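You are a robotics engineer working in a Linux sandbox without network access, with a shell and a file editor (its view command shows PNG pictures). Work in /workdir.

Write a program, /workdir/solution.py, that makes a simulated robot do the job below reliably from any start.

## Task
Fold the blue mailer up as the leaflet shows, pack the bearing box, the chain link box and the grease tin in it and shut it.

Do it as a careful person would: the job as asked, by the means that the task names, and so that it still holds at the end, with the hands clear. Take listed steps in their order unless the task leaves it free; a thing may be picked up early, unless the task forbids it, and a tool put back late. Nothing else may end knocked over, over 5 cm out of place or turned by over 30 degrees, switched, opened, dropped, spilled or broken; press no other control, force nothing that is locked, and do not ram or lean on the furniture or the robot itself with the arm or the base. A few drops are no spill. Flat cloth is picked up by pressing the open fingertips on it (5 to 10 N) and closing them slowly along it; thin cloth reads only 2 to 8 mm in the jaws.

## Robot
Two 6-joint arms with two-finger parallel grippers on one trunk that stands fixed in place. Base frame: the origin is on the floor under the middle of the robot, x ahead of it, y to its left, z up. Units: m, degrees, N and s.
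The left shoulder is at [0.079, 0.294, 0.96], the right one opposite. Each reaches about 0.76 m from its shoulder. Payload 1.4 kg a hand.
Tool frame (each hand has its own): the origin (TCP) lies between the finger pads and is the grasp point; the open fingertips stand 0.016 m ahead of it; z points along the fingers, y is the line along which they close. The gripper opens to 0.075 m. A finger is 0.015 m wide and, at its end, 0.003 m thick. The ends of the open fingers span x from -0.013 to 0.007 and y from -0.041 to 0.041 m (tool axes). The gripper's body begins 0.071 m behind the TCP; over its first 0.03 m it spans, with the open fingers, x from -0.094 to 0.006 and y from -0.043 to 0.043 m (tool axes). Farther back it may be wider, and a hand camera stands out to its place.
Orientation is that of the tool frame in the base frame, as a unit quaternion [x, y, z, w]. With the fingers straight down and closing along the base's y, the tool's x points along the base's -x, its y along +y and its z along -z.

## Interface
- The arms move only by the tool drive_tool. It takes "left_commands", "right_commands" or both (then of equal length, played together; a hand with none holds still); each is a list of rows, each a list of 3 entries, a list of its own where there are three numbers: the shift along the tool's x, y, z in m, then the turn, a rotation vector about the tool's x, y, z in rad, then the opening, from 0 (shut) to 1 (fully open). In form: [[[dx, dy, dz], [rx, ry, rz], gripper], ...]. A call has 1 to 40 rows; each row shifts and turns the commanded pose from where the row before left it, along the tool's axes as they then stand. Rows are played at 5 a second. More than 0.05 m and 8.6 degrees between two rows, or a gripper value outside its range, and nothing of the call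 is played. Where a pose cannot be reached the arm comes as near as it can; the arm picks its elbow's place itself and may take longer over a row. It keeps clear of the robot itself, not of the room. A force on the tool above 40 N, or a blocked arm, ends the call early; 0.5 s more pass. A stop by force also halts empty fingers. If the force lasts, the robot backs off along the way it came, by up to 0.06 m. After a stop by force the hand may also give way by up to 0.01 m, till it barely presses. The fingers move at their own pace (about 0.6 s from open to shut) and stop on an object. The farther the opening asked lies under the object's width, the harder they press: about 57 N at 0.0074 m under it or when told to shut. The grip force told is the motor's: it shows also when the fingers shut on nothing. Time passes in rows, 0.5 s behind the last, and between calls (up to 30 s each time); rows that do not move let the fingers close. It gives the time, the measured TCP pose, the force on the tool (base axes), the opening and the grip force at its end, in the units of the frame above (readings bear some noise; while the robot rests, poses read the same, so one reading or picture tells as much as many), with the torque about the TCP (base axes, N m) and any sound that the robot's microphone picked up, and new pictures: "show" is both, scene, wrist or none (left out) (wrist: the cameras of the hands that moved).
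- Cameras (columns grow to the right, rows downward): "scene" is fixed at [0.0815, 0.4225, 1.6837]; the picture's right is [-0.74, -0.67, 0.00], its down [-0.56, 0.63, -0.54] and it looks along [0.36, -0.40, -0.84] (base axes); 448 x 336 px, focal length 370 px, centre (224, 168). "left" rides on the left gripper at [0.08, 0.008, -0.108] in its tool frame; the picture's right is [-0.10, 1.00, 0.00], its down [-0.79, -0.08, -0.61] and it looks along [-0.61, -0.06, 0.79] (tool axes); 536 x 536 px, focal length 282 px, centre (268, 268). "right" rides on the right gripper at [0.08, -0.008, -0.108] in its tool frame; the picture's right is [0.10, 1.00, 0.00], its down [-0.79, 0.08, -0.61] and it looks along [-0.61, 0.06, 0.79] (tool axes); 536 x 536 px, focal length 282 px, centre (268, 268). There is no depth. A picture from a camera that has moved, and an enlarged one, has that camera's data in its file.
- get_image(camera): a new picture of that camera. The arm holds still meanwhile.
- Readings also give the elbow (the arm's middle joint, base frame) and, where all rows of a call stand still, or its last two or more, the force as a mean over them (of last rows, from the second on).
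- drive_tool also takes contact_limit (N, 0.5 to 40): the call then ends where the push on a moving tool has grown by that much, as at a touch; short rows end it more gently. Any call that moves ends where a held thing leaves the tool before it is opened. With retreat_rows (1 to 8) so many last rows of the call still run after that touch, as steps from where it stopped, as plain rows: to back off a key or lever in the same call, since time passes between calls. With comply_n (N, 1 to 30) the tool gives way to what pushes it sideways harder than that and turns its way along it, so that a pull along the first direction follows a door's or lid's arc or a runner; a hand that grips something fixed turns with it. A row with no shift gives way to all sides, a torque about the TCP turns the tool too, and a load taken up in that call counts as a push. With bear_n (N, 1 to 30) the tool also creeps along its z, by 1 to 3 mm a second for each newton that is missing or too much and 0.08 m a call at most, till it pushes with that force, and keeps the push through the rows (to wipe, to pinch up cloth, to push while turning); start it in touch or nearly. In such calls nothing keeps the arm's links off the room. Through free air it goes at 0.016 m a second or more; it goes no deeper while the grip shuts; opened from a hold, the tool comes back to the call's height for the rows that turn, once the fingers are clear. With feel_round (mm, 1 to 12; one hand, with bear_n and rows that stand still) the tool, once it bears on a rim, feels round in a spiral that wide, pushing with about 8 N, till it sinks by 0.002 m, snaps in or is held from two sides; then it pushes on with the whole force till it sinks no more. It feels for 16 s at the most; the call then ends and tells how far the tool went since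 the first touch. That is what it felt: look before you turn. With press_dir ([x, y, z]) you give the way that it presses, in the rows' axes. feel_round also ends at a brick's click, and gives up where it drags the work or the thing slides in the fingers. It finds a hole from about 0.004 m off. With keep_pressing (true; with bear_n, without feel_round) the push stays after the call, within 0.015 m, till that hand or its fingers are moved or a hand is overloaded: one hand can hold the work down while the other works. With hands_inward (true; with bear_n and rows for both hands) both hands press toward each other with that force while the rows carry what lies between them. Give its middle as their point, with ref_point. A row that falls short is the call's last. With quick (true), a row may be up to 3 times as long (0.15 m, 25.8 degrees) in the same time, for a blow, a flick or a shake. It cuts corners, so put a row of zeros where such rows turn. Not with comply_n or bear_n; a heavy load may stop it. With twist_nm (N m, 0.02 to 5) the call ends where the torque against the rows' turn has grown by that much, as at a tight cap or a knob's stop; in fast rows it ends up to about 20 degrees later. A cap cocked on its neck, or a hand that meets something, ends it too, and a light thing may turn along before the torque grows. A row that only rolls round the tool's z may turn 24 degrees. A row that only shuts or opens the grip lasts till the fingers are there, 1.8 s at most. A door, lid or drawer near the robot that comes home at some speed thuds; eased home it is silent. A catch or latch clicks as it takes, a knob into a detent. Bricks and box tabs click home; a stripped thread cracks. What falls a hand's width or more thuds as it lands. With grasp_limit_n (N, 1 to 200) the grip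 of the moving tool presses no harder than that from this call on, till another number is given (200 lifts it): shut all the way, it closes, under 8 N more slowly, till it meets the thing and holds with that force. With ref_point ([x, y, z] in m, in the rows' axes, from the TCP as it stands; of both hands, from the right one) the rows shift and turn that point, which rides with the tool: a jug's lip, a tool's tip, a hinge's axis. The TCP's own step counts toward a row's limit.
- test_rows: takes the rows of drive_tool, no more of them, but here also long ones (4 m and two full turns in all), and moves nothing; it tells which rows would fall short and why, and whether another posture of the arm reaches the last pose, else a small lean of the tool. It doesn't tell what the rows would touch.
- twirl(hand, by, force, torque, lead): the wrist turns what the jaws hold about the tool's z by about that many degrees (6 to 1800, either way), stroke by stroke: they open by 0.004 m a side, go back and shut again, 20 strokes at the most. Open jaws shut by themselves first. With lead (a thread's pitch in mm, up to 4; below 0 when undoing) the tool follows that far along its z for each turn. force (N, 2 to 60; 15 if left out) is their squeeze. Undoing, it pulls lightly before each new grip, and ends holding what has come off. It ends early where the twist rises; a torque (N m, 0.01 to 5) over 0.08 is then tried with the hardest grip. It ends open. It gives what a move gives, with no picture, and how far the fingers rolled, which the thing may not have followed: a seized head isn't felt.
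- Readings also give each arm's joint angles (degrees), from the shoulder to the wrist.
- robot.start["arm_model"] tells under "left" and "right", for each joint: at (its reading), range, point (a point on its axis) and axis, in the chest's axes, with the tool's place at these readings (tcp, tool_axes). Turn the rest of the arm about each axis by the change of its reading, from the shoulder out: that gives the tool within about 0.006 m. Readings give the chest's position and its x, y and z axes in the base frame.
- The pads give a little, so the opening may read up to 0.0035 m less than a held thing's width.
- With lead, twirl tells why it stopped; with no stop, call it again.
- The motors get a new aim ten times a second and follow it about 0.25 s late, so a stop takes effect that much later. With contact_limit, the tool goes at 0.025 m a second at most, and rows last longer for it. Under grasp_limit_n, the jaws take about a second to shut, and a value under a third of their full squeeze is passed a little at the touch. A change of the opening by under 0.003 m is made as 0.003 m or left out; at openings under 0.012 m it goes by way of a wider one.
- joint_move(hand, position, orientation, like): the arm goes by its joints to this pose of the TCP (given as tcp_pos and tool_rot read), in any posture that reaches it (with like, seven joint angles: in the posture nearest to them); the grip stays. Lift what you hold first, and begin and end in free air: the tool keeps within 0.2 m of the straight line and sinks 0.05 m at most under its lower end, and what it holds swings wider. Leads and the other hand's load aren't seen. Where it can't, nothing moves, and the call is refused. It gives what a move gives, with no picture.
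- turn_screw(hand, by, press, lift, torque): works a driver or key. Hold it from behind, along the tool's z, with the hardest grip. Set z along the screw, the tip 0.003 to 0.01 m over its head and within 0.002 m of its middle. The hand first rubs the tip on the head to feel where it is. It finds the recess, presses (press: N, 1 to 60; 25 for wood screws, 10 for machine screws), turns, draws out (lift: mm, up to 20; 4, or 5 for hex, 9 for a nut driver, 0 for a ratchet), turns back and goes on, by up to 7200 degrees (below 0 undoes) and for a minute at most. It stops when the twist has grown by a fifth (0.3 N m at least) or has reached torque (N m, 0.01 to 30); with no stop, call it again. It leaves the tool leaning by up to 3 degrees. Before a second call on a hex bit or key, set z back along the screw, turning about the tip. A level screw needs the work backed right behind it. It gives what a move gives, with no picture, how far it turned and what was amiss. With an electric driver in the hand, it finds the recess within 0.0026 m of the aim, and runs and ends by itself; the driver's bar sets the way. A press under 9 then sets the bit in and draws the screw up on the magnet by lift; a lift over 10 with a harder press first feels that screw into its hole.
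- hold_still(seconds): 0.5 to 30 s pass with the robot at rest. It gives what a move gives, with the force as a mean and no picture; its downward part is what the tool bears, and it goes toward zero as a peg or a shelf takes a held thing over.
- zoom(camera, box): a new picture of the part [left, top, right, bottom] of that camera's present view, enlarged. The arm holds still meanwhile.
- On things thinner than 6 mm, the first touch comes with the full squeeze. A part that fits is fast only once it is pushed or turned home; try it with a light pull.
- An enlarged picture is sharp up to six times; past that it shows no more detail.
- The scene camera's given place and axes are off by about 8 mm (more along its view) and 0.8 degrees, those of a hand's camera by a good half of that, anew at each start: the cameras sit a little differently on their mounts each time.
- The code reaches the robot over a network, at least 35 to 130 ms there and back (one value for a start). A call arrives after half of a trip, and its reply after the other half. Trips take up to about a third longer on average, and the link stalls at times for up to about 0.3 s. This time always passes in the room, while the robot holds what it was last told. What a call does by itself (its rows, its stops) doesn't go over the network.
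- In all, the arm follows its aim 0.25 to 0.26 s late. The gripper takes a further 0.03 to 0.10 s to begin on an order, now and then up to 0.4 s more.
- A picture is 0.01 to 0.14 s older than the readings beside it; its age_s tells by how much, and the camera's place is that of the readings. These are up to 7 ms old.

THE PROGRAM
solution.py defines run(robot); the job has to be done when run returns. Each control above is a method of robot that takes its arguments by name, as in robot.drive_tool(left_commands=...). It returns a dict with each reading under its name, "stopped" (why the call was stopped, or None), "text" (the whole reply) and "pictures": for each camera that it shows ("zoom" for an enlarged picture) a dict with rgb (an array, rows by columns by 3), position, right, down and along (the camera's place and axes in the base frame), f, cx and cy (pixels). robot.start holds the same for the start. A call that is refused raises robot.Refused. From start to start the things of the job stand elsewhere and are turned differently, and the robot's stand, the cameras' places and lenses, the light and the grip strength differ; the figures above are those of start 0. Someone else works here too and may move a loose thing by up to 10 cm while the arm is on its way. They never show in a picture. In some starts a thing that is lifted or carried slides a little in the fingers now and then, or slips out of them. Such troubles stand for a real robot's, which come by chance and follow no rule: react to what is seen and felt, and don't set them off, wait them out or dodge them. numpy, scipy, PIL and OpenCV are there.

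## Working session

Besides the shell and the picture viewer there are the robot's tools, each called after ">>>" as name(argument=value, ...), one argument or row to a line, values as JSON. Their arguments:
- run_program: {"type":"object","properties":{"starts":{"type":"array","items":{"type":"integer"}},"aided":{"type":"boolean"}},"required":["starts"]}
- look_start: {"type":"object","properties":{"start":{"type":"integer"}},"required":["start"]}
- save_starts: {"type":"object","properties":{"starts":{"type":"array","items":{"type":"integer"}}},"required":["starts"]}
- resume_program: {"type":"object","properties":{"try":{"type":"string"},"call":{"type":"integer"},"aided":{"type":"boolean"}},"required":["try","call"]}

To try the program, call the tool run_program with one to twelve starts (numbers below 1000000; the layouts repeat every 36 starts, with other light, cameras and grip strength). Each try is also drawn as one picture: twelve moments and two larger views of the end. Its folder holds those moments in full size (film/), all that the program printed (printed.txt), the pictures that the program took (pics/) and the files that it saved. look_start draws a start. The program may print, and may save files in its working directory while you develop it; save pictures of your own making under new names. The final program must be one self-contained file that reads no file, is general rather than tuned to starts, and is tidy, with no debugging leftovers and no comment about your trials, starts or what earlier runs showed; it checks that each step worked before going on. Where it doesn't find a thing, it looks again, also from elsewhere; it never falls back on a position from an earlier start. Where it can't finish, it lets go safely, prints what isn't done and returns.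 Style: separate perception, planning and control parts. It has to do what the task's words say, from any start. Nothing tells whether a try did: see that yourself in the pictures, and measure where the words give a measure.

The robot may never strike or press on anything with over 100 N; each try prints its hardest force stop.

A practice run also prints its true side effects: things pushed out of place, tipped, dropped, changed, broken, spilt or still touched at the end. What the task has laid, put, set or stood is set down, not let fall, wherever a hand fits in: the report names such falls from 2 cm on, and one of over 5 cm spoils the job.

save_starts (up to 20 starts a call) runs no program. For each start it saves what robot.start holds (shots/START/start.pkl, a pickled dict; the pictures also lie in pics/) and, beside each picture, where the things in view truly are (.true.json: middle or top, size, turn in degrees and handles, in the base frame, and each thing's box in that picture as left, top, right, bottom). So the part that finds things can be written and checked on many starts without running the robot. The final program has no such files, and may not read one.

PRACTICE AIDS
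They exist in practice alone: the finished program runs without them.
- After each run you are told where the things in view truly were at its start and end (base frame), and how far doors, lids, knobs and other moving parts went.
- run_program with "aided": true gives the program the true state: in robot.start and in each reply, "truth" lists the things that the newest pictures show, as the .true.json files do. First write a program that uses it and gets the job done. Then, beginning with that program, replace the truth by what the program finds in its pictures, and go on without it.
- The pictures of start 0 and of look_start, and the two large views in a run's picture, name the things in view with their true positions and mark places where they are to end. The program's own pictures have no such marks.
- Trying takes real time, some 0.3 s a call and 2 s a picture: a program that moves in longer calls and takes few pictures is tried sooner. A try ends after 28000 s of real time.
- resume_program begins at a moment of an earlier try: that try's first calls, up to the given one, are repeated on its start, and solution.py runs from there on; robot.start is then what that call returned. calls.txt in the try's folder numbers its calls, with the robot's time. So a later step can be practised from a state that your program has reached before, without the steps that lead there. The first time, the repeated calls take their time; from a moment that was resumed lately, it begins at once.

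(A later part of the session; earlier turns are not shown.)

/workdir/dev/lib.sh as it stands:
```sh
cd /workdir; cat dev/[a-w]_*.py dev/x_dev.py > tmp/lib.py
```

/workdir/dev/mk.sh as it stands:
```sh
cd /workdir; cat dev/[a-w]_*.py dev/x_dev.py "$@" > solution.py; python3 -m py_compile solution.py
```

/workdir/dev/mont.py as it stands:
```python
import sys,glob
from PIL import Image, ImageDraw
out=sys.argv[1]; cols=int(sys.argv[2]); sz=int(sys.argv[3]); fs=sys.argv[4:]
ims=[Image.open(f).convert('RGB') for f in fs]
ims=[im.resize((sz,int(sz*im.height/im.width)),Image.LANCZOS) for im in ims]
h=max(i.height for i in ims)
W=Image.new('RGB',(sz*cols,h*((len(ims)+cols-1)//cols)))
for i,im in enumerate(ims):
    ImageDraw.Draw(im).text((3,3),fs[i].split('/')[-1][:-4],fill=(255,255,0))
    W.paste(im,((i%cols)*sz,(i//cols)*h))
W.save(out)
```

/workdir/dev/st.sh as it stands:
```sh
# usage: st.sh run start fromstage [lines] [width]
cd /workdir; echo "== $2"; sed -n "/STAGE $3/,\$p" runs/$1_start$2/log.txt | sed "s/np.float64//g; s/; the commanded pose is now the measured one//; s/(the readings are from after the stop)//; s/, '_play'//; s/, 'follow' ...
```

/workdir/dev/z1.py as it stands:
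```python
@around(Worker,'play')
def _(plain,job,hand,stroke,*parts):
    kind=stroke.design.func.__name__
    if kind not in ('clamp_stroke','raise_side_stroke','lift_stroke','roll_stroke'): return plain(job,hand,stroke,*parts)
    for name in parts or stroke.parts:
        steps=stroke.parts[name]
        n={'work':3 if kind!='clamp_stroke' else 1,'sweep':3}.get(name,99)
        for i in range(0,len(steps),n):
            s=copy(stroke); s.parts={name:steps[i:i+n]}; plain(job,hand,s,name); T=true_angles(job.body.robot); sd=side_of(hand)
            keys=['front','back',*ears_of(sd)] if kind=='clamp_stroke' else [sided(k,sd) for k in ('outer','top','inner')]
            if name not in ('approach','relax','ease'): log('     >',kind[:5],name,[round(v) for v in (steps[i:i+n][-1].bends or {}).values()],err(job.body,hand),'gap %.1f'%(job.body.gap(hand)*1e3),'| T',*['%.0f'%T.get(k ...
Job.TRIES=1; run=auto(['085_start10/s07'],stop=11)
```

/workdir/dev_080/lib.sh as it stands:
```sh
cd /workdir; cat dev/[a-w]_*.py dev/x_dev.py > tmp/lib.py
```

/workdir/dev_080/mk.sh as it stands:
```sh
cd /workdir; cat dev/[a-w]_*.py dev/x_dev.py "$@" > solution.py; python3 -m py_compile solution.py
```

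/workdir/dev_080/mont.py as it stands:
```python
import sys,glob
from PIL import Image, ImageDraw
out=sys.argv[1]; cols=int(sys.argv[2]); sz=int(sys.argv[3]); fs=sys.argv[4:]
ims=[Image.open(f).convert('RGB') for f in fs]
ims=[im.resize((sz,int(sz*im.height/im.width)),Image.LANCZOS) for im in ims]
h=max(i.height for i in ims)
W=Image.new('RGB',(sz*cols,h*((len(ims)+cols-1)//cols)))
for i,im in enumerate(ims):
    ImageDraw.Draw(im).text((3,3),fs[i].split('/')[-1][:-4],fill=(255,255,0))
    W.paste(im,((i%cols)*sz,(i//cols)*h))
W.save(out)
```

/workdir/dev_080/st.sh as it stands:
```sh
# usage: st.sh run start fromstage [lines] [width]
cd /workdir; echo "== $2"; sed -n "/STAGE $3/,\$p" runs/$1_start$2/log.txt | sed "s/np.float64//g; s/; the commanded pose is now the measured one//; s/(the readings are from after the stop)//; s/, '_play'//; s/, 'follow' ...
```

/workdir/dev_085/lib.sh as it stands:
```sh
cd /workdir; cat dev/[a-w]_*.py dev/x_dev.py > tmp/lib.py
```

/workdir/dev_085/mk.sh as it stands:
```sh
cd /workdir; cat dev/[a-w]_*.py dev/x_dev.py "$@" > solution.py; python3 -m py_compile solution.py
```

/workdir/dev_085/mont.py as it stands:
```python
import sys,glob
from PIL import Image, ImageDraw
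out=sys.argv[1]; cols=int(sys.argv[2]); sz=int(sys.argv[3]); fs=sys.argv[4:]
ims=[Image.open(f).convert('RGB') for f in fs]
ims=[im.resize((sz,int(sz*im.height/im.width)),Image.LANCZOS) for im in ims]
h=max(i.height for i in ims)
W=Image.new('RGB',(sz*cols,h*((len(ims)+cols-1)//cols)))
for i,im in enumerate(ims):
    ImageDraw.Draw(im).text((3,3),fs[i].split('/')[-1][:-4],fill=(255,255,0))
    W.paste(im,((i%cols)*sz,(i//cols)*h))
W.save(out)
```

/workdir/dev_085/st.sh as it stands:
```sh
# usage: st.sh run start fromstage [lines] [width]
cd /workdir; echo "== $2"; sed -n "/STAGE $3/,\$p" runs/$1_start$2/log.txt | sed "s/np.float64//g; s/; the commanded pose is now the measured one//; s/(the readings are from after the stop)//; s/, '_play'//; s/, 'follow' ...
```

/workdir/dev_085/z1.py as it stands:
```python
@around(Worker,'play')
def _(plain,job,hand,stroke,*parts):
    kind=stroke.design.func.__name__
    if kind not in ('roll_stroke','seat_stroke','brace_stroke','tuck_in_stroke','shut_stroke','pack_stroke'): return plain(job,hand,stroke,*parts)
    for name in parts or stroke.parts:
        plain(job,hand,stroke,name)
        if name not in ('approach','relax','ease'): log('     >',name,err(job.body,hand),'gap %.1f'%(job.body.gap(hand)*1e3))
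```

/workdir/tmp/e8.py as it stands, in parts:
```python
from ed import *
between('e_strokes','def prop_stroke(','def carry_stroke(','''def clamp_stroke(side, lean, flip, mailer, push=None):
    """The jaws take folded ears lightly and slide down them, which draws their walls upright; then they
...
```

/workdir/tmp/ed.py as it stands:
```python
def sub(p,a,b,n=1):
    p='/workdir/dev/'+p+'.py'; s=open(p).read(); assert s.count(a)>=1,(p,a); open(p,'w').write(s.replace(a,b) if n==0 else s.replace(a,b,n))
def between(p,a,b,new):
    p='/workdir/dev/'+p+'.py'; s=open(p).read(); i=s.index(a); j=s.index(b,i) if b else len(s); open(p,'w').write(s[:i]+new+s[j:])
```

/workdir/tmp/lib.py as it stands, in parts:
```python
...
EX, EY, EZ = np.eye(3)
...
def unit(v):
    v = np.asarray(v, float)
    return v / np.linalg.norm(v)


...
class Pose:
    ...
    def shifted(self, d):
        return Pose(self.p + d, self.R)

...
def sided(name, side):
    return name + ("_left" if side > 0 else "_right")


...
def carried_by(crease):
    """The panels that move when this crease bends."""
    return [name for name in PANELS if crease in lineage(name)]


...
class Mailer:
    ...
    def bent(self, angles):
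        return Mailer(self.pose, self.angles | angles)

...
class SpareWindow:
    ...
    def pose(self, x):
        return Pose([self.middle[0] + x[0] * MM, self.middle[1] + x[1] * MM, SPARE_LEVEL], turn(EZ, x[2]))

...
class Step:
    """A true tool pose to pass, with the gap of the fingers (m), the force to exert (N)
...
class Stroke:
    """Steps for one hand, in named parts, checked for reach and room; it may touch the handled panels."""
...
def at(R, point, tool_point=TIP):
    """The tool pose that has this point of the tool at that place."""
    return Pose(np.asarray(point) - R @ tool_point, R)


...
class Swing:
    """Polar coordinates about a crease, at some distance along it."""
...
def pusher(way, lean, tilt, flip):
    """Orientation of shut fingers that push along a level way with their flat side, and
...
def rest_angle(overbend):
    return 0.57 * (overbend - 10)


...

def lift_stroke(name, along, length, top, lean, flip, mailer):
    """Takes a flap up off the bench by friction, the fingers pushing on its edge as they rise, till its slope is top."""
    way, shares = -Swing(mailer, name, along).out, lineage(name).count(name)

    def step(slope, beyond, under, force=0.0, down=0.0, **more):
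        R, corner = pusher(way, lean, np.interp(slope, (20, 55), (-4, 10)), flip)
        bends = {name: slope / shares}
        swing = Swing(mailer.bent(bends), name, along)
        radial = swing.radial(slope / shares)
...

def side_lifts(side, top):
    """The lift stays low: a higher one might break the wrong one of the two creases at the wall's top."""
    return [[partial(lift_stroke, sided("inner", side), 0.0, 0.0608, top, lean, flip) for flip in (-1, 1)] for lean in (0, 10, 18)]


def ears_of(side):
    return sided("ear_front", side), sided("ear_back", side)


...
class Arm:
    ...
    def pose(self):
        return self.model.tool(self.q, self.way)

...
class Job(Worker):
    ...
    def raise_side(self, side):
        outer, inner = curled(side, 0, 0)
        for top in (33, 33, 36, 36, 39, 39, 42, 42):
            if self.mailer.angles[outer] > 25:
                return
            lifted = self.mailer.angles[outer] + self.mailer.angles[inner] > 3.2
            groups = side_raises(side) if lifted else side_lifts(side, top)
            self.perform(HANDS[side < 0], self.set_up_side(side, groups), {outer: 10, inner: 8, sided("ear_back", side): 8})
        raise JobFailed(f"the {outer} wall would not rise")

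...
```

```bash
cd /workdir; python3 - <<'E'
import sys; sys.path.insert(0,'tmp')
from ed import *
f='e_strokes'
between(f,'def lift_stroke(','def ears_of(','''def lift_stroke(shares, along, length, top, pushes, lean, flip, mailer):
    """Takes a flap up off the bench by friction, the fingers pushing on its edge as they rise, till its slope is top.

    shares: how its creases, from the root out, share the slope; pushes: the push at two slopes."""
    root, *_, last = 2 * list(shares)
    hinge = Swing(mailer, root, along)

    def step(slope, beyond, under, force=0.0, down=0.0, **more):
        R, corner = pusher(-hinge.out, lean, np.interp(slope, (20, 55), (-4, 10)), flip)
        bends = {name: share * slope for name, share in shares.items()}
        point = Swing(mailer.bent(bends), last, along).point(bends[last], length + beyond)
        radial = unit(point - hinge.centre)
        return Step(at(R, point - under * (radial if slope > 90 else EZ), corner),
                    force=-force * radial - down * EZ, bends=bends, **more)

    def pushing(slope):
        under = np.interp(slope, (50, 80), (0.0015, 0.011))
        return step(slope, -0.004, under, np.interp(slope, *zip(*pushes)), speed=0.008 + min(slope, 90) / 1800)

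    rest = rest_angle(top * shares[root])
    if top > 90:
        back = [step(slope, -0.004, 0.008) for slope in np.linspace(top, rest, 5)[1:]] + [step(rest - 10, 0.014, 0)]
    else:
        back = [step(slope, -0.004, 0.0015, 1) for slope in np.linspace(top, rest + 15, 5)[1:]] + [step(rest + 15, 0.014, 0.0015)]
    return Stroke(
        handled=tuple(carried_by(root)),
        approach=[step(0, 0.005, -0.04, gap=0.0), step(0, 0.005, -0.006)],
        touch=[step(0, 0.005, 0.002, speed=0.015)] + [step(0, 0.005, 0.0025, down=4)] * 3
        + [step(0, -0.004, 0.0025, 9, down=3, speed=0.01)] * 2 + [step(0, -0.004, 0.0025, 7.5, down=1.5)] * 2,
        work=[step(0, -0.004, 0.0015, 7, speed=0.002)]
        + [pushing(slope) for slope in (*range(3, 49, 3), *range(55, 112, 7)) if slope <= top],
        leave=back + [Step(back[-1].pose.shifted(0.025 * EZ), bends=dict.fromkeys(shares, 0) | {root: rest})])


def ear_lifts(wall):
    shares, along = {sided("ear_" + wall, 1): 1}, -0.005 if wall == "back" else 0.005
    return [partial(lift_stroke, shares, along, 0.0525, 111, ((40, 6), (75, 0)), 0, flip) for flip in (-1, 1)]


def curled(side, outer, roll):
    """The bends of a side wall whose inner half is rolled over by this angle."""
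    return {sided("outer", side): outer, sided("inner", side): roll / 2}


def side_lifts(side, top, push):
    """The push fades as the edge rises: a hard one would buckle the side at the wall's top instead of its foot."""
    return [[partial(lift_stroke, curled(side, 0.45, 0.55), 0.0, 0.0608, top, ((9, 6), (27, push)), lean, flip)
             for flip in (-1, 1)] for lean in (0, 10, 18)]


''')
sub('g_job','for top in (33, 33, 36, 36, 39, 39, 42, 42):','for top, push in ((45, 1), (45, 2), (45, 3), (48, 1), (48, 2), (48, 3), (48, 4), (48, 4)):')
sub('g_job','side_lifts(side, top)','side_lifts(side, top, push)')
E
sh dev/lib.sh; cat tmp/dry.py | head -70
```

```text
from h import *
def _call(body,control,**k):
    body.robot.n+=1
    if control=='drive_tool': body.robot.t+=.2*len(k.get('left_commands') or k['right_commands'])+.6
    for a in body.arms.values():
        a.q=a.aim.copy()
        c=lib.body_clearance(a.chain,a.command,a.gap)
        if c<-.002: lib.log('BODY',a.hand,round(c,3))
    return dict(stopped=None,text='')
def make_dry():
    Body._call=_call; Body.settle=lambda *a,**k:None; Arm.learn_lag=lambda *a:None; Arm.pose=Arm.goal
    def observe(job,*a,**k):
        job.rivals=[]; A=job.mailer.angles; r=job.chance.uniform
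        late=A['ear_back_right']>58; h=job.arms['left'].hold; b={n:r(64,68)+3*(n=='back') if late else r(73,75.5) for n in ('front','back') if A[n]>(72 if late else 85) and not (h and h.clasps) and not job.locked and A['outer_right']<80}
        b|={n:r(40,47) for n in ('outer_left','outer_right') if A[n]==44}|{n:r(4,7) for n in ('inner_left','inner_right') if 3.5<A[n]<3.9}
        job.mailer=job.mailer.bent(b)
    Worker.observe=observe; Worker.glance=lambda *a,**k:None; Body.look=lambda b,h:h; lib.save=lambda *a:None
    for n in ('drag','slide'):
        @around(Worker,n)
        def _(plain,job,strokes,goal): plain(job,strokes,goal); r=job.chance.uniform(-1,1,3); job.mailer=job.mailer.placed(Pose(job.mailer.pose.p+[.004*r[0],.004*r[1],0],turn(EZ,1.5*r[2])@job.mailer.pose.R))
    Job.holds=lambda job,s:True; Job.TRIES=1
    lib.find_spare=lambda v,s:lib.JOB[0].true[s]
    @around(Job,'roll_side')
    def _(plain,job,side): plain(job,side); job.body.clicks=2
    @around(Job,'lay_in')
    def _(plain,job,stroke):
        r=plain(job,stroke); s=stroke.design.args[0]; job.true[s]=job.mailer.pose@Pose(s.slot,turn(EZ,stroke.design.args[-1])); return r
REAL=np.r_[np.radians([.15,.2,.4,2.2,1.4,1.8,.15,.15,.1]),.005,.003,.003,np.zeros(18)]
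def fresh(k,seed=0,jitter=0,scale=.8):
    st,T=start_of(k); job=Job(Fake(st)); rng=np.random.default_rng(1000*k+seed)
    for a in job.arms.values(): a.model.errors=ArmModel.PRIOR+REAL*np.clip(rng.normal(size=30),-2,2); a.aim=a.q=a.command=PARKED.copy()
    m=T['blue mailer']; d=rng.uniform(-1,1,2)*jitter
    job.mailer=Mailer(bench_place(m['centre'][0]+d[0],m['centre'][1]+d[1],m['yaw']+90))
    job.true={s:Pose([*T[s.name]['centre'][:2],SPARE_LEVEL],turn(EZ,T[s.name]['yaw'])) for s in SPARES if s.name in T}
    job.left_to_do.pop(0); return job
def why(job,hand,design,others=np.zeros((0,4)),thr=14,room=ROOM):
    model=job.arms[hand].model; s=design(job.mailer); q=None; gap=0; bends={}; out=[]
    for part,steps in s.parts.items():
      for k,st in enumerate(steps):
        if not st.fits: out.append(f'{part}{k}:unfit')
        q2=find_posture(model,st.pose,q)
        if q2 is None:
            qq,miss=model.solve(st.pose,q if q is not None else np.r_[0,.6,1.5,1,1.5,0]); out.append(f'{part}{k}:IK{np.degrees(qq).round().astype(int).tolist()}'); q=qq; continue
        q=q2; gap=gap if st.gap is None else st.gap; bends=st.bends or bends
        S=arm_spheres(model,q,gap); B=job.mailer.bent(bends); n=len(HAND_SPHERES)
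        best=min(((cKDTree(B.panels[nm]@p.cloud).query(S[FINGER_END:,:3])[0]-.0015-S[FINGER_END:,3]).min(),nm,int((cKDTree(B.panels[nm]@p.cloud).query(S[FINGER_END:,:3])[0]-S[FINGER_END:,3]).argmin())+FINGER_END) for nm,p in PANELS.items() if nm not in s.handled)
        nm=lambda i:str((HAND_SPHERES[i,:3]*1e3).round().astype(int).tolist()).replace(' ','') if i<n else f'link{i-n}'
        rc=room.clearance(S); rc[:FINGER_END]=3*rc[:FINGER_END]+.012
        lim=np.degrees(np.minimum(q-model.chain.limits[:,0],model.chain.limits[:,1]-q)); lim[2]=(np.degrees(q[2])-22)/1.5
        oc=sphere_distances(S,others)-Space.ARM_MARGIN
        c=[(best[0]*1e3+6,best[1]+nm(best[2])),(rc.min()*1e3+6,'room'+nm(rc.argmin())),(lim.min(),f'j{lim.argmin()}'),(body_clearance(model.chain,q+model.chain.lead(q,st.force),gap)*1e3,'body'),(oc.min()*1e3+6,'arm'+nm(oc.argmin()))]
        out+=[f'{part}{k}:{w}={v:.0f}' for v,w in c if v<thr]
    seen=set(); out=[o for o in out if not (o.split(':')[1] in seen or seen.add(o.split(':')[1]))]
    print(show_args(design),'|',' '.join(out))
def upto(k,stage,seed=0,quiet=True):
    import os
    f=f'/workdir/tmp/st/{k}_{seed}_{stage}.pkl'
    if os.path.exists(f):
        job=pickle.load(open(f,'rb')); job.body.robot=Counted(Fake({})); job.left_to_do=job.steps()[stage:]; lib.JOB[:]=[job]
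        for d in ('spares','tray','true'): setattr(job,d,{[s for s in SPARES if s.name==x.name][0]:v for x,v in getattr(job,d).items()})
        return job
    job=fresh(k,seed); lib.log=(lambda *a:None) if quiet else print; lib.STOP_AT[0]=stage
    try: job.work()
    except SystemExit: pass
    lib.log=print; lib.STOP_AT[0]=99
    r,l=job.body.robot,job.left_to_do; job.body.robot=job.left_to_do=None; os.makedirs('/workdir/tmp/st',exist_ok=True); pickle.dump(job,open(f,'wb')); job.body.robot,job.left_to_do=r,l
    return job
```

```bash
cd /workdir; sh dev/mk.sh dev/z1.py; tail -2 solution.py
```

```text
            if name not in ('approach','relax','ease'): log('     >',kind[:5],name,[round(v) for v in (steps[i:i+n][-1].bends or {}).values()],err(job.body,hand),'gap %.1f'%(job.body.gap(hand)*1e3),'| T',*['%.0f'%T.get(k,-99) for k in keys])
Job.TRIES=1; run=auto(['085_start10/s07'],stop=11)
```

>>> resume_program(
  try="085_start10",
  call=240,
  aided=true,
)

```text
start 10: the program ran to its end; ended at 924 s after 150 calls; force stops 0; side effects: spares mailer is still touched; spares mailer right front ear is still touched; spares mailer right side is still touched; picture: runs/087_start10/film.png
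truly, at the start (base frame, m): blue mailer middle [0.481, 0.265, 0.741], turned -72.0 degrees; bearing box middle [0.403, -0.22, 0.752], turned 160.0 degrees; blue mailer inside top [0.485, 0.267, 0.743], turned -72.0 degrees; chain link box middle [0.433, -0.152, 0.752], turned 153.0 degrees; grease tin middle [0.462, -0.087, 0.753], turned 156.0 degrees; blue mailer front wall middle [0.397, 0.239, 0.741], turned to 0.0 degrees (shut 90.0, open 0.0); blue mailer right front ear middle [0.434, 0.129, 0.741], turned to -0.0 degrees (shut 90.0, open 0.0); spares tray middle [0.433, -0.152, 0.745], turned 156.0 degrees; blue mailer left front ear middle [0.363, 0.348, 0.741], turned to -0.0 degrees (shut 90.0, open 0.0); blue mailer right outer wall middle [0.519, 0.146, 0.741], turned to -0.0 degrees (shut 90.0, open 0.0); blue mailer left outer wall middle [0.442, 0.384, 0.741], turned to -0.0 degrees (shut 90.0, open 0.0); blue mailer right wall top middle [0.53, 0.113, 0.741], turned to 0.0 degrees (shut 90.0, open 0.0); blue mailer left wall top middle [0.432, 0.418, 0.741], turned to 0.0 degrees (shut 90.0, open 0.0); blue mailer right inner wall middle [0.54, 0.081, 0.741], turned to 0.0 degrees (shut 90.0, open 0.0); blue mailer back wall middle [0.565, 0.293, 0.741], turned to -0.0 degrees (shut 90.0, open 0.0); blue mailer left inner wall middle [0.421, 0.45, 0.741], turned to 0.0 degrees (shut 90.0, open 0.0)
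truly, at the end (base frame, m): blue mailer middle [0.362, 0.247, 0.742], turned -87.0 degrees; bearing box middle [0.403, -0.22, 0.752], turned 160.0 degrees; blue mailer inside top [0.366, 0.247, 0.743], turned -87.0 degrees; chain link box middle [0.433, -0.152, 0.752], turned 153.0 degrees; grease tin middle [0.462, -0.087, 0.753], turned 156.0 degrees; blue mailer right front ear middle [0.337, 0.153, 0.771], turned to 83.5 degrees (shut 90.0, open 0.0); blue mailer right outer wall middle [0.369, 0.122, 0.742], turned to 1.0 degrees (shut 90.0, open 0.0); blue mailer right back ear middle [0.414, 0.153, 0.779], turned to 73.6 degrees (shut 90.0, open 0.0); blue mailer left back ear middle [0.402, 0.347, 0.779], turned to 71.7 degrees (shut 90.0, open 0.0); blue mailer right wall top middle [0.371, 0.088, 0.743], turned to 12.2 degrees (shut 90.0, open 0.0); blue mailer left lid wing middle [0.458, 0.358, 0.851], turned to 0.0 degrees (shut 90.0, open 0.0); blue mailer left front ear middle [0.326, 0.34, 0.771], turned to 78.8 degrees (shut 90.0, open 0.0); blue mailer right inner wall middle [0.373, 0.054, 0.751], turned to 1.1 degrees (shut 90.0, open 0.0); blue mailer left outer wall middle [0.355, 0.372, 0.743], turned to 1.1 degrees (shut 90.0, open 0.0); blue mailer front wall middle [0.307, 0.244, 0.773], turned to 92.4 degrees (shut 90.0, open 0.0); blue mailer left wall top middle [0.353, 0.407, 0.745], turned to 19.5 degrees (shut 90.0, open 0.0)
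truly, parts that move: blue mailer front wall turns from 90 (shut) to 0 (open) degrees: 0 at the start, 0 to 92.4 on the way, 92.4 at the end; blue mailer right front ear turns from 90 (shut) to 0 (open) degrees: -0 at the start, -0 to 87.9 on the way, 83.5 at the end; blue mailer left front ear turns from 90 (shut) to 0 (open) degrees: -0 at the start, -0 to 85.2 on the way, 78.8 at the end; blue mailer right outer wall turns from 90 (shut) to 0 (open) degrees: -0 at the start, -0 to 86.6 on the way, 1 at the end; blue mailer left outer wall turns from 90 (shut) to 0 (open) degrees: -0 at the start, -0 to 80.7 on the way, 1.1 at the end; blue mailer right wall top turns from 90 (shut) to 0 (open) degrees: 0 at the start, -0.1 to 27 on the way, 12.2 at the end; blue mailer left wall top turns from 90 (shut) to 0 (open) degrees: 0 at the start, -0.3 to 41.7 on the way, 19.5 at the end; blue mailer right inner wall turns from 90 (shut) to 0 (open) degrees: 0 at the start, 0 to 14.4 on the way, 1.1 at the end
```

```bash
cd /workdir; sh dev/st.sh 087 10 s07 120 150
```

```text
== 10
STAGE s07 raise the left side wall #240 t610
plan L lift  0.0 0.061 45 ((9, 6), (27, 1)) 0 -1 m17 
plan R press right [ 0  -0.025 0  ] (40, 0, 0) m21 
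drag [0.374 0.236] -3 press right [ 0  -0.185 0  ] (0, 25, 0) m13 press left [0  0.185 0  ] (0, 0, 0) m28
      #241 M=[0.41, 0.245, 0.742] -25 t0
  see#245 [0.409 0.243] -25 s0.98/282 
      #248 M=[0.385, 0.236, 0.742] -5 t0
  see#250 [0.382 0.235] -5 s0.92/178 [floor]
      #251 M=[0.38, 0.237, 0.742] -4 t0
  see#253 [0.378 0.236] -4 s0.83/200 [floor]
plan L lift  0.0 0.061 45 ((9, 6), (27, 1)) 0 -1 m17 
plan R press right [ 0  -0.025 0  ] (40, 0, 0) m20 
  see#257 [0.378 0.236] -4 s0.97/185 
  see#262 [0.379 0.235] -4 s0.97/126 
     > lift_ touch [0, 0] err [ 1 -2  1] F [2 8 0] gap 0.0 | T 0 -0 0
      #265 innerL=4 topL=4
     > lift_ work [3, 2] err [-1  0 -1] F [-1  6 -1] gap 0.0 | T 0 4 4
      #266 outerL=4
     > lift_ work [7, 4] err [-1  1 -1] F [-1  5 -2] gap 0.0 | T 4 6 6
      #267 innerL=6 outerL=10 topL=7
     > lift_ work [11, 7] err [-1  3 -2] F [ 0  1 -2] gap 0.0 | T 10 7 6
      #268 innerL=-0 outerL=1 topL=-0
     > lift_ work [15, 9] err [-3 -3 -2] F [ 0  0 -2] gap 0.0 | T 1 -0 -0
     > lift_ work [19, 12] err [-2 -4 -2] F [ 0  0 -2] gap 0.0 | T 1 -0 -0
     > lift_ work [20, 12] err [-2 -4 -3] F [ 0  0 -2] gap 0.0 | T 1 -0 -0
     > lift_ leave [6, 0] err [ 0 -3 -2] F [ 1  0 -1] gap 0.0 | T 1 -0 -0
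  see#273 [0.378 0.237] -4 s0.95/205 ebL=72 outerL=1 innerL=-0 
  see#273 [0.378 0.237] -4 s0.95/205 ebL=72 outerL=1 innerL=-0 
plan L lift  0.0 0.061 45 ((9, 6), (27, 2)) 0 -1 m17 
  see#276 [0.379 0.236] -4 s0.95/123 
     > lift_ touch [0, 0] err [ 0 -1  1] F [1 8 1] gap 0.0 | T 1 -0 -0
      #279 innerL=3 topL=3
     > lift_ work [3, 2] err [-1  0 -2] F [-1  6 -1] gap 0.0 | T 1 3 3
      #280 innerL=6 outerL=5 topL=6
     > lift_ work [7, 4] err [-1  0 -1] F [1 5 0] gap 0.0 | T 5 6 6
      #281 outerL=9
     > lift_ work [11, 7] err [-1  2 -2] F [ 1  3 -2] gap 0.0 | T 9 8 7
      #282 outerL=13 topL=9
     > lift_ work [15, 9] err [-1  2 -4] F [ 0  1 -2] gap 0.0 | T 13 9 8
      #283 innerL=10 outerL=17
     > lift_ work [19, 12] err [-1  3 -4] F [ 0  0 -2] gap 0.0 | T 17 11 10
     > lift_ work [20, 12] err [-1  3 -3] F [-1  1 -1] gap 0.0 | T 19 11 10
      #285 innerL=1 outerL=4 topL=0
     > lift_ leave [6, 0] err [-1 -2 -2] F [ 0  0 -2] gap 0.0 | T 4 0 1
  see#287 [0.378 0.237] -4 s0.95/197 ebL=72 outerL=4 innerL=0 
  see#287 [0.378 0.237] -4 s0.96/197 ebL=72 outerL=4 innerL=1 
plan L raise_side 1 28 0 -1 m12 
  see#290 [0.378 0.235] -4 s0.96/177 
     > raise touch [4, 0] err [-1 -3  1] F [1 7 0] gap 0.0 | T 4 0 1
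      #293 innerL=11 outerL=12 topL=11
     > raise work [15, 10] err [-2  3  3] F [2 7 0] gap 0.0 | T 12 11 11
      #294 innerL=14 outerL=14 topL=36
     > raise work [32, 10] err [-1  0  2] F [3 4 0] gap 0.0 | T 14 36 14
      #295 outerL=31 topL=42
     > raise work [50, 10] err [-1  2  0] F [3 4 0] gap 0.0 | T 31 42 13
      #296 innerL=10 outerL=54 topL=39
     > raise work [67, 10] err [-1  0  0] F [2 4 0] gap 0.0 | T 54 39 10
      #297 ebL=82 efL=82 outerL=74 topL=36
     > raise work [84, 10] err [-2 -1  0] F [4 2 1] gap 0.0 | T 74 36 8
      #298 ebL=85 efL=85 outerL=81
     > raise work [90, 10] err [-3 -1  0] F [5 3 1] gap 0.0 | T 81 35 8
      #299 efL=74 innerL=1 outerL=38 topL=20
     > raise leave [] err [-1 -2  0] F [-1 -1 -1] gap 0.0 | T 38 20 1
      #300 ebL=72
  see#301 [0.378 0.236] -4 s0.92/316 ebL=72 outerL=38 innerL=11(1) 
  see#301 [0.379 0.236] -4 s0.76/349 ebL=72 outerL=6(38) innerL=0 [outerL, innerL]
STAGE s08 raise the right side wall #301 t730
plan R lift  0.0 0.061 45 ((9, 6), (27, 1)) 0 -1 m10 
plan L press left [0  0.025 0  ] (15, 0, 0) m27 
  see#305 [0.379 0.235] -4 s0.90/139 innerL=11(1) 
  see#309 [0.38  0.235] -4 s0.98/120 innerL=11(1) 
     > lift_ touch [0, 0] err [0 2 0] F [ -4 -11   2] gap 0.0 | T 0 -0 0
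     > lift_ work [3, 2] err [ 1  0 -8] F [ 0 -6 -2] gap 0.0 | T 0 1 1
      #314 innerR=4 outerR=3 topR=4
     > lift_ work [7, 4] err [ 1 -1 -9] F [ 0 -4 -1] gap 0.0 | T 3 4 4
      #315 outerR=9
     > lift_ work [11, 7] err [ 1 -3 -7] F [ 5  2 -2] gap 0.0 | T 9 6 5
      #316 innerR=0 outerR=0 topR=0
     > lift_ work [15, 9] err [ 0  3 -6] F [ 3  4 -1] gap 0.0 | T 0 0 0
     > lift_ work [19, 12] err [ 1  4 -5] F [4 4 0] gap 0.0 | T 0 0 0
     > lift_ work [20, 12] err [ 0  4 -5] F [4 4 0] gap 0.0 | T 0 0 0
     > lift_ leave [6, 0] err [ 0  0 -3] F [-1  1 -2] gap 0.0 | T 0 0 0
  see#321 [0.38  0.236] -4 s0.93/293 innerL=12(1) ebR=74 outerR=0 innerR=0 
  see#321 [0.38  0.236] -4 s0.93/294 innerL=12(1) ebR=74 outerR=0 innerR=0 
plan R lift  0.0 0.061 45 ((9, 6), (27, 2)) 0 -1 m10 
  see#324 [0.378 0.237] -4 s0.98/124 innerL=12(1) 
     > lift_ touch [0, 0] err [0 1 1] F [ -4 -12   2] gap 0.0 | T 0 0 0
     > lift_ work [3, 2] err [ 0  0 -8] F [ 1 -7 -2] gap 0.0 | T 0 1 1
      #328 innerR=5 topR=6
     > lift_ work [7, 4] err [ 0 -2 -8] F [ 0 -5  0] gap 0.0 | T 2 6 5
      #329 outerR=9
     > lift_ work [11, 7] err [ 0 -4 -6] F [4 1 0] gap 0.0 | T 9 7 6
      #330 innerR=8 outerR=12 topR=9
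     > lift_ work [15, 9] err [-1 -4 -6] F [ 4  2 -1] gap 0.0 | T 12 9 8
      #331 outerR=15
     > lift_ work [19, 12] err [-1 -5 -8] F [3 1 0] gap 0.0 | T 15 11 10
      #332 topR=12
     > lift_ work [20, 12] err [-1 -6 -9] F [ 4  1 -1] gap 0.0 | T 16 12 10
      #333 innerR=0 outerR=1 topR=0
     > lift_ leave [6, 0] err [ 0  1 -5] F [ 0  0 -2] gap 0.0 | T 1 0 0
  see#335 [0.379 0.236] -4 s0.92/294 innerL=13(1) ebR=74 outerR=1 innerR=1 
  see#335 [0.379 0.236] -4 s0.93/293 innerL=13(1) ebR=74 outerR=1 innerR=1 
plan R lift  0.0 0.061 45 ((9, 6), (27, 3)) 0 -1 m10 
  see#338 [0.377 0.237] -4 s0.98/122 innerL=13(1) 
     > lift_ touch [0, 0] err [1 0 0] F [ -2 -11   2] gap 0.0 | T 1 0 0
     > lift_ work [3, 2] err [ 2 -1 -7] F [ 1 -7 -2] gap 0.0 | T 2 0 0
      #342 innerR=6 outerR=4 topR=6
     > lift_ work [7, 4] err [ 2 -2 -7] F [ 1 -6 -1] gap 0.0 | T 4 6 6
      #343 outerR=9
     > lift_ work [11, 7] err [ 1 -3 -7] F [4 2 0] gap 0.0 | T 9 6 6
      #344 outerR=12 topR=9
     > lift_ work [15, 9] err [ 0 -3 -8] F [3 2 0] gap 0.0 | T 12 9 8
      #345 innerR=10 outerR=15 topR=11
     > lift_ work [19, 12] err [  0  -5 -10] F [3 0 0] gap 0.0 | T 15 11 10
     > lift_ work [20, 12] err [ 0 -5 -9] F [4 1 0] gap 0.0 | T 16 12 11
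      #347 innerR=0 outerR=2 topR=0
     > lift_ leave [6, 0] err [ 0  2 -4] F [ 0  1 -2] gap 0.0 | T 2 0 0
  see#349 [0.379 0.236] -4 s0.92/296 innerL=13(1) ebR=74 outerR=2 innerR=1 
  see#349 [0.379 0.236] -4 s0.92/296 innerL=13(1) ebR=74 outerR=2 innerR=1 
plan R lift  0.0 0.061 48 ((9, 6), (27, 1)) 0 -1 m10 
```

```bash
cd /workdir; sh dev/st.sh 087 10 s08 400 130 | sed -n '58,$p' | grep -v '^      #[0-9]* [ioe].*[0-9]$' | cut -c1-125
```

```text
     > lift_ work [3, 2] err [ 2 -1 -3] F [-1 -8 -1] gap 0.0 | T 3 2 2
     > lift_ work [7, 4] err [ 1 -2 -5] F [ 0 -5 -2] gap 0.0 | T 6 5 5
     > lift_ work [11, 7] err [ 1 -4 -7] F [ 4  2 -1] gap 0.0 | T 11 5 5
     > lift_ work [15, 9] err [ 1 -5 -8] F [3 2 0] gap 0.0 | T 15 7 6
     > lift_ work [19, 12] err [ 0 -5 -9] F [ 4  2 -1] gap 0.0 | T 18 9 8
     > lift_ work [22, 13] err [ 0 -6 -8] F [4 1 0] gap 0.0 | T 22 10 9
     > lift_ leave [7, 0] err [ 1  1 -5] F [ 0  0 -2] gap 0.0 | T 6 1 1
  see#363 [0.38  0.236] -4 s0.92/287 innerL=13(1) ebR=74 outerR=6 innerR=1 
  see#363 [0.38  0.236] -4 s0.92/287 innerL=13(1) ebR=74 outerR=6 innerR=1 
plan R raise_side -1 28 0 -1 m7 
  see#366 [0.381 0.237] -4 s0.99/162 innerL=13(1) 
     > raise touch [5, 1] err [-1  4 -1] F [-3 -5  2] gap 0.0 | T 5 0 0
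     > raise work [17, 10] err [-1 -2 -1] F [-1 -5 -1] gap 0.0 | T 14 10 9
     > raise work [34, 10] err [-1  2  3] F [-4 -5  2] gap 0.0 | T 23 25 14
     > raise work [51, 10] err [1 0 1] F [-3 -5  0] gap 0.0 | T 43 27 9
     > raise work [67, 10] err [1 3 2] F [-4 -4  0] gap 0.0 | T 63 24 8
     > raise work [84, 10] err [1 4 1] F [-4 -4  0] gap 0.0 | T 81 23 7
     > raise work [90, 10] err [3 4 2] F [-3 -5  0] gap 0.0 | T 87 23 7
     > raise leave [] err [ 1  0 -5] F [-1  0 -2] gap 0.0 | T 41 13 1
  see#377 [0.381 0.237] -4 s0.94/388 innerL=14(1) ebR=73 outerR=41 innerR=7(1) 
  see#377 [0.381 0.237] -4 s0.88/433 innerL=14(1) ebR=74 outerR=41 innerR=13(1) 
STAGE s09 roll in the right side wall #377 t890
plan L clamp 1 27 -1 m11 
plan R clamp -1 27 -1 m15 
  see#381 [0.38  0.236] -4 s0.91/278 innerL=12(1) innerR=7(1) 
     > clamp grasp [] err [6 5 5] F [ 1  1 -1] gap 2.4 | T 66 67 86 74
     > clamp work [] err [4 5 2] F [2 2 4] gap 2.4 | T 67 67 86 74
     > clamp work [] err [ 4  2 -8] F [-1 -1  8] gap 2.6 | T 88 67 83 74
     > clamp work [] err [-2  4 -2] F [-2 -2 12] gap 2.8 | T 91 67 84 74
      #387 front=92 outerR=2
     > clamp work [] err [-4  2 -3] F [-1  0 16] gap 2.8 | T 92 67 83 74
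     > clamp press [90, 90] err [-3  3 -2] F [-3 -4 18] gap 2.0 | T 92 67 84 74
  see#390 [0.384 0.239] -1 s0.23/282 ebL=76(72) efL=75(79) outerL=37(1) innerL=12(1) efR=90(84) outerR=41(1) innerR=7(1) [flo
FAIL the mailer has moved [attempt, close_side, roll_side, brace, take_hold, prepare, glance]
EXC JobFailed(the mailer has moved) [(work, 2460), (attempt, 2469), (close_side, 2591), (roll_side, 2574), (brace, 2564), (ta
```

```bash
cd /workdir; sh dev/st.sh 087 10 s08 400 130 | grep -n 'outerL\|^      #3[789]' | cut -c1-125; ls runs/087_start10/film | head -20; ls runs/087_start10/pics | tail -5
```

```text
78:      #370 innerR=14 outerR=23 topR=25
80:      #371 innerR=9 outerR=43
82:      #372 ebR=77 efR=76 outerR=63
84:      #373 ebR=85 efR=85 outerR=81
86:      #374 ebR=88 efR=88 outerR=87
88:      #375 ebR=74 efR=72 innerR=1 outerR=41 topR=13
96:      #383 efR=86 M=[0.37, 0.249, 0.742] 1 t0
99:      #385 efL=80 efR=83 front=88 outerR=34 M=[0.362, 0.248, 0.742] 3 t0
101:      #386 outerR=24
103:      #387 front=92 outerR=2
106:      #389 outerL=1
107:  see#390 [0.384 0.239] -1 s0.23/282 ebL=76(72) efL=75(79) outerL=37(1) innerL=12(1) efR=90(84) outerR=41(1) innerR=7(1) 
00_610s.png
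01_643s.png
02_643s.png
03_677s.png
04_716s.png
05_756s.png
06_756s.png
07_796s.png
08_839s.png
09_884s.png
10_884s.png
11_924s.png
429_right.png
433_right.json
433_right.png
442_left.json
442_left.png
```

View /workdir/runs/087_start10/film.png

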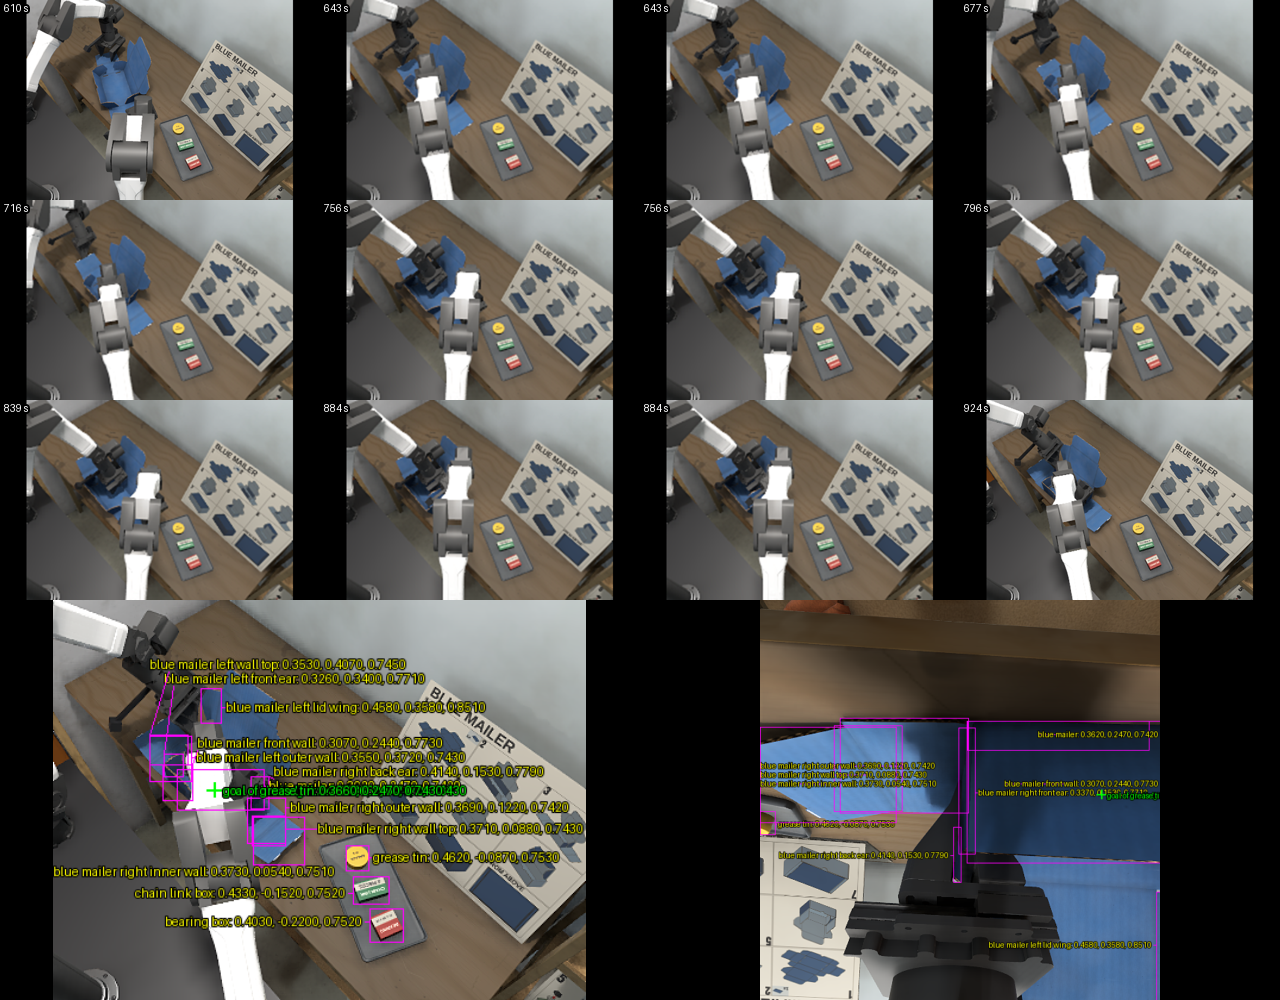

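```bash
cd /workdir; cat tmp/shw.py | head -20; ls runs/087_start10/pics | grep png | tail -8; tail -22 runs/087_start10/calls.txt | cut -c1-160; python3 dev/mont.py tmp/m.png 2 640 runs/087_start10/film/10_884s.png runs/087_start10/film/11_924s.png runs/087_start10/pics/433_right.png runs/087_start10/pics/442_left.png
```

```text
import sys,pickle,numpy as np
from PIL import Image, ImageDraw
ims=[]
for f in sys.argv[2:]:
    d=pickle.load(open('/workdir/runs/'+f+'.pkl','rb'))
    for v in d[0]:
        im=Image.fromarray(v[0]['rgb']); ImageDraw.Draw(im).text((2,2),f,fill='yellow'); ims.append(im)
c=int(sys.argv[1]); W=Image.new('RGB',(536*c,536*((len(ims)+c-1)//c)))
for i,im in enumerate(ims): W.paste(im,(536*(i%c),536*(i//c)))
W.save('/workdir/tmp/m.png')
403_right.png
413_left.png
414_right.png
417_right.png
428_left.png
429_right.png
433_right.png
442_left.png
369 876.3 s drive_tool
370 878.5 s drive_tool
371 880.6 s drive_tool
372 882.2 s drive_tool
373 883.6 s drive_tool
374 884.6 s drive_tool
375 890.4 s drive_tool
376 890.5 s get_image
377 890.6 s get_image
378 897.3 s drive_tool
379 900.0 s drive_tool
380 903.3 s drive_tool
381 903.4 s get_image
382 906.0 s drive_tool
383 910.0 s drive_tool
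384 911.2 s drive_tool
385 913.2 s drive_tool
386 915.4 s drive_tool
387 917.4 s drive_tool
388 919.2 s drive_tool
389 924.2 s drive_tool
390 924.3 s get_image
```

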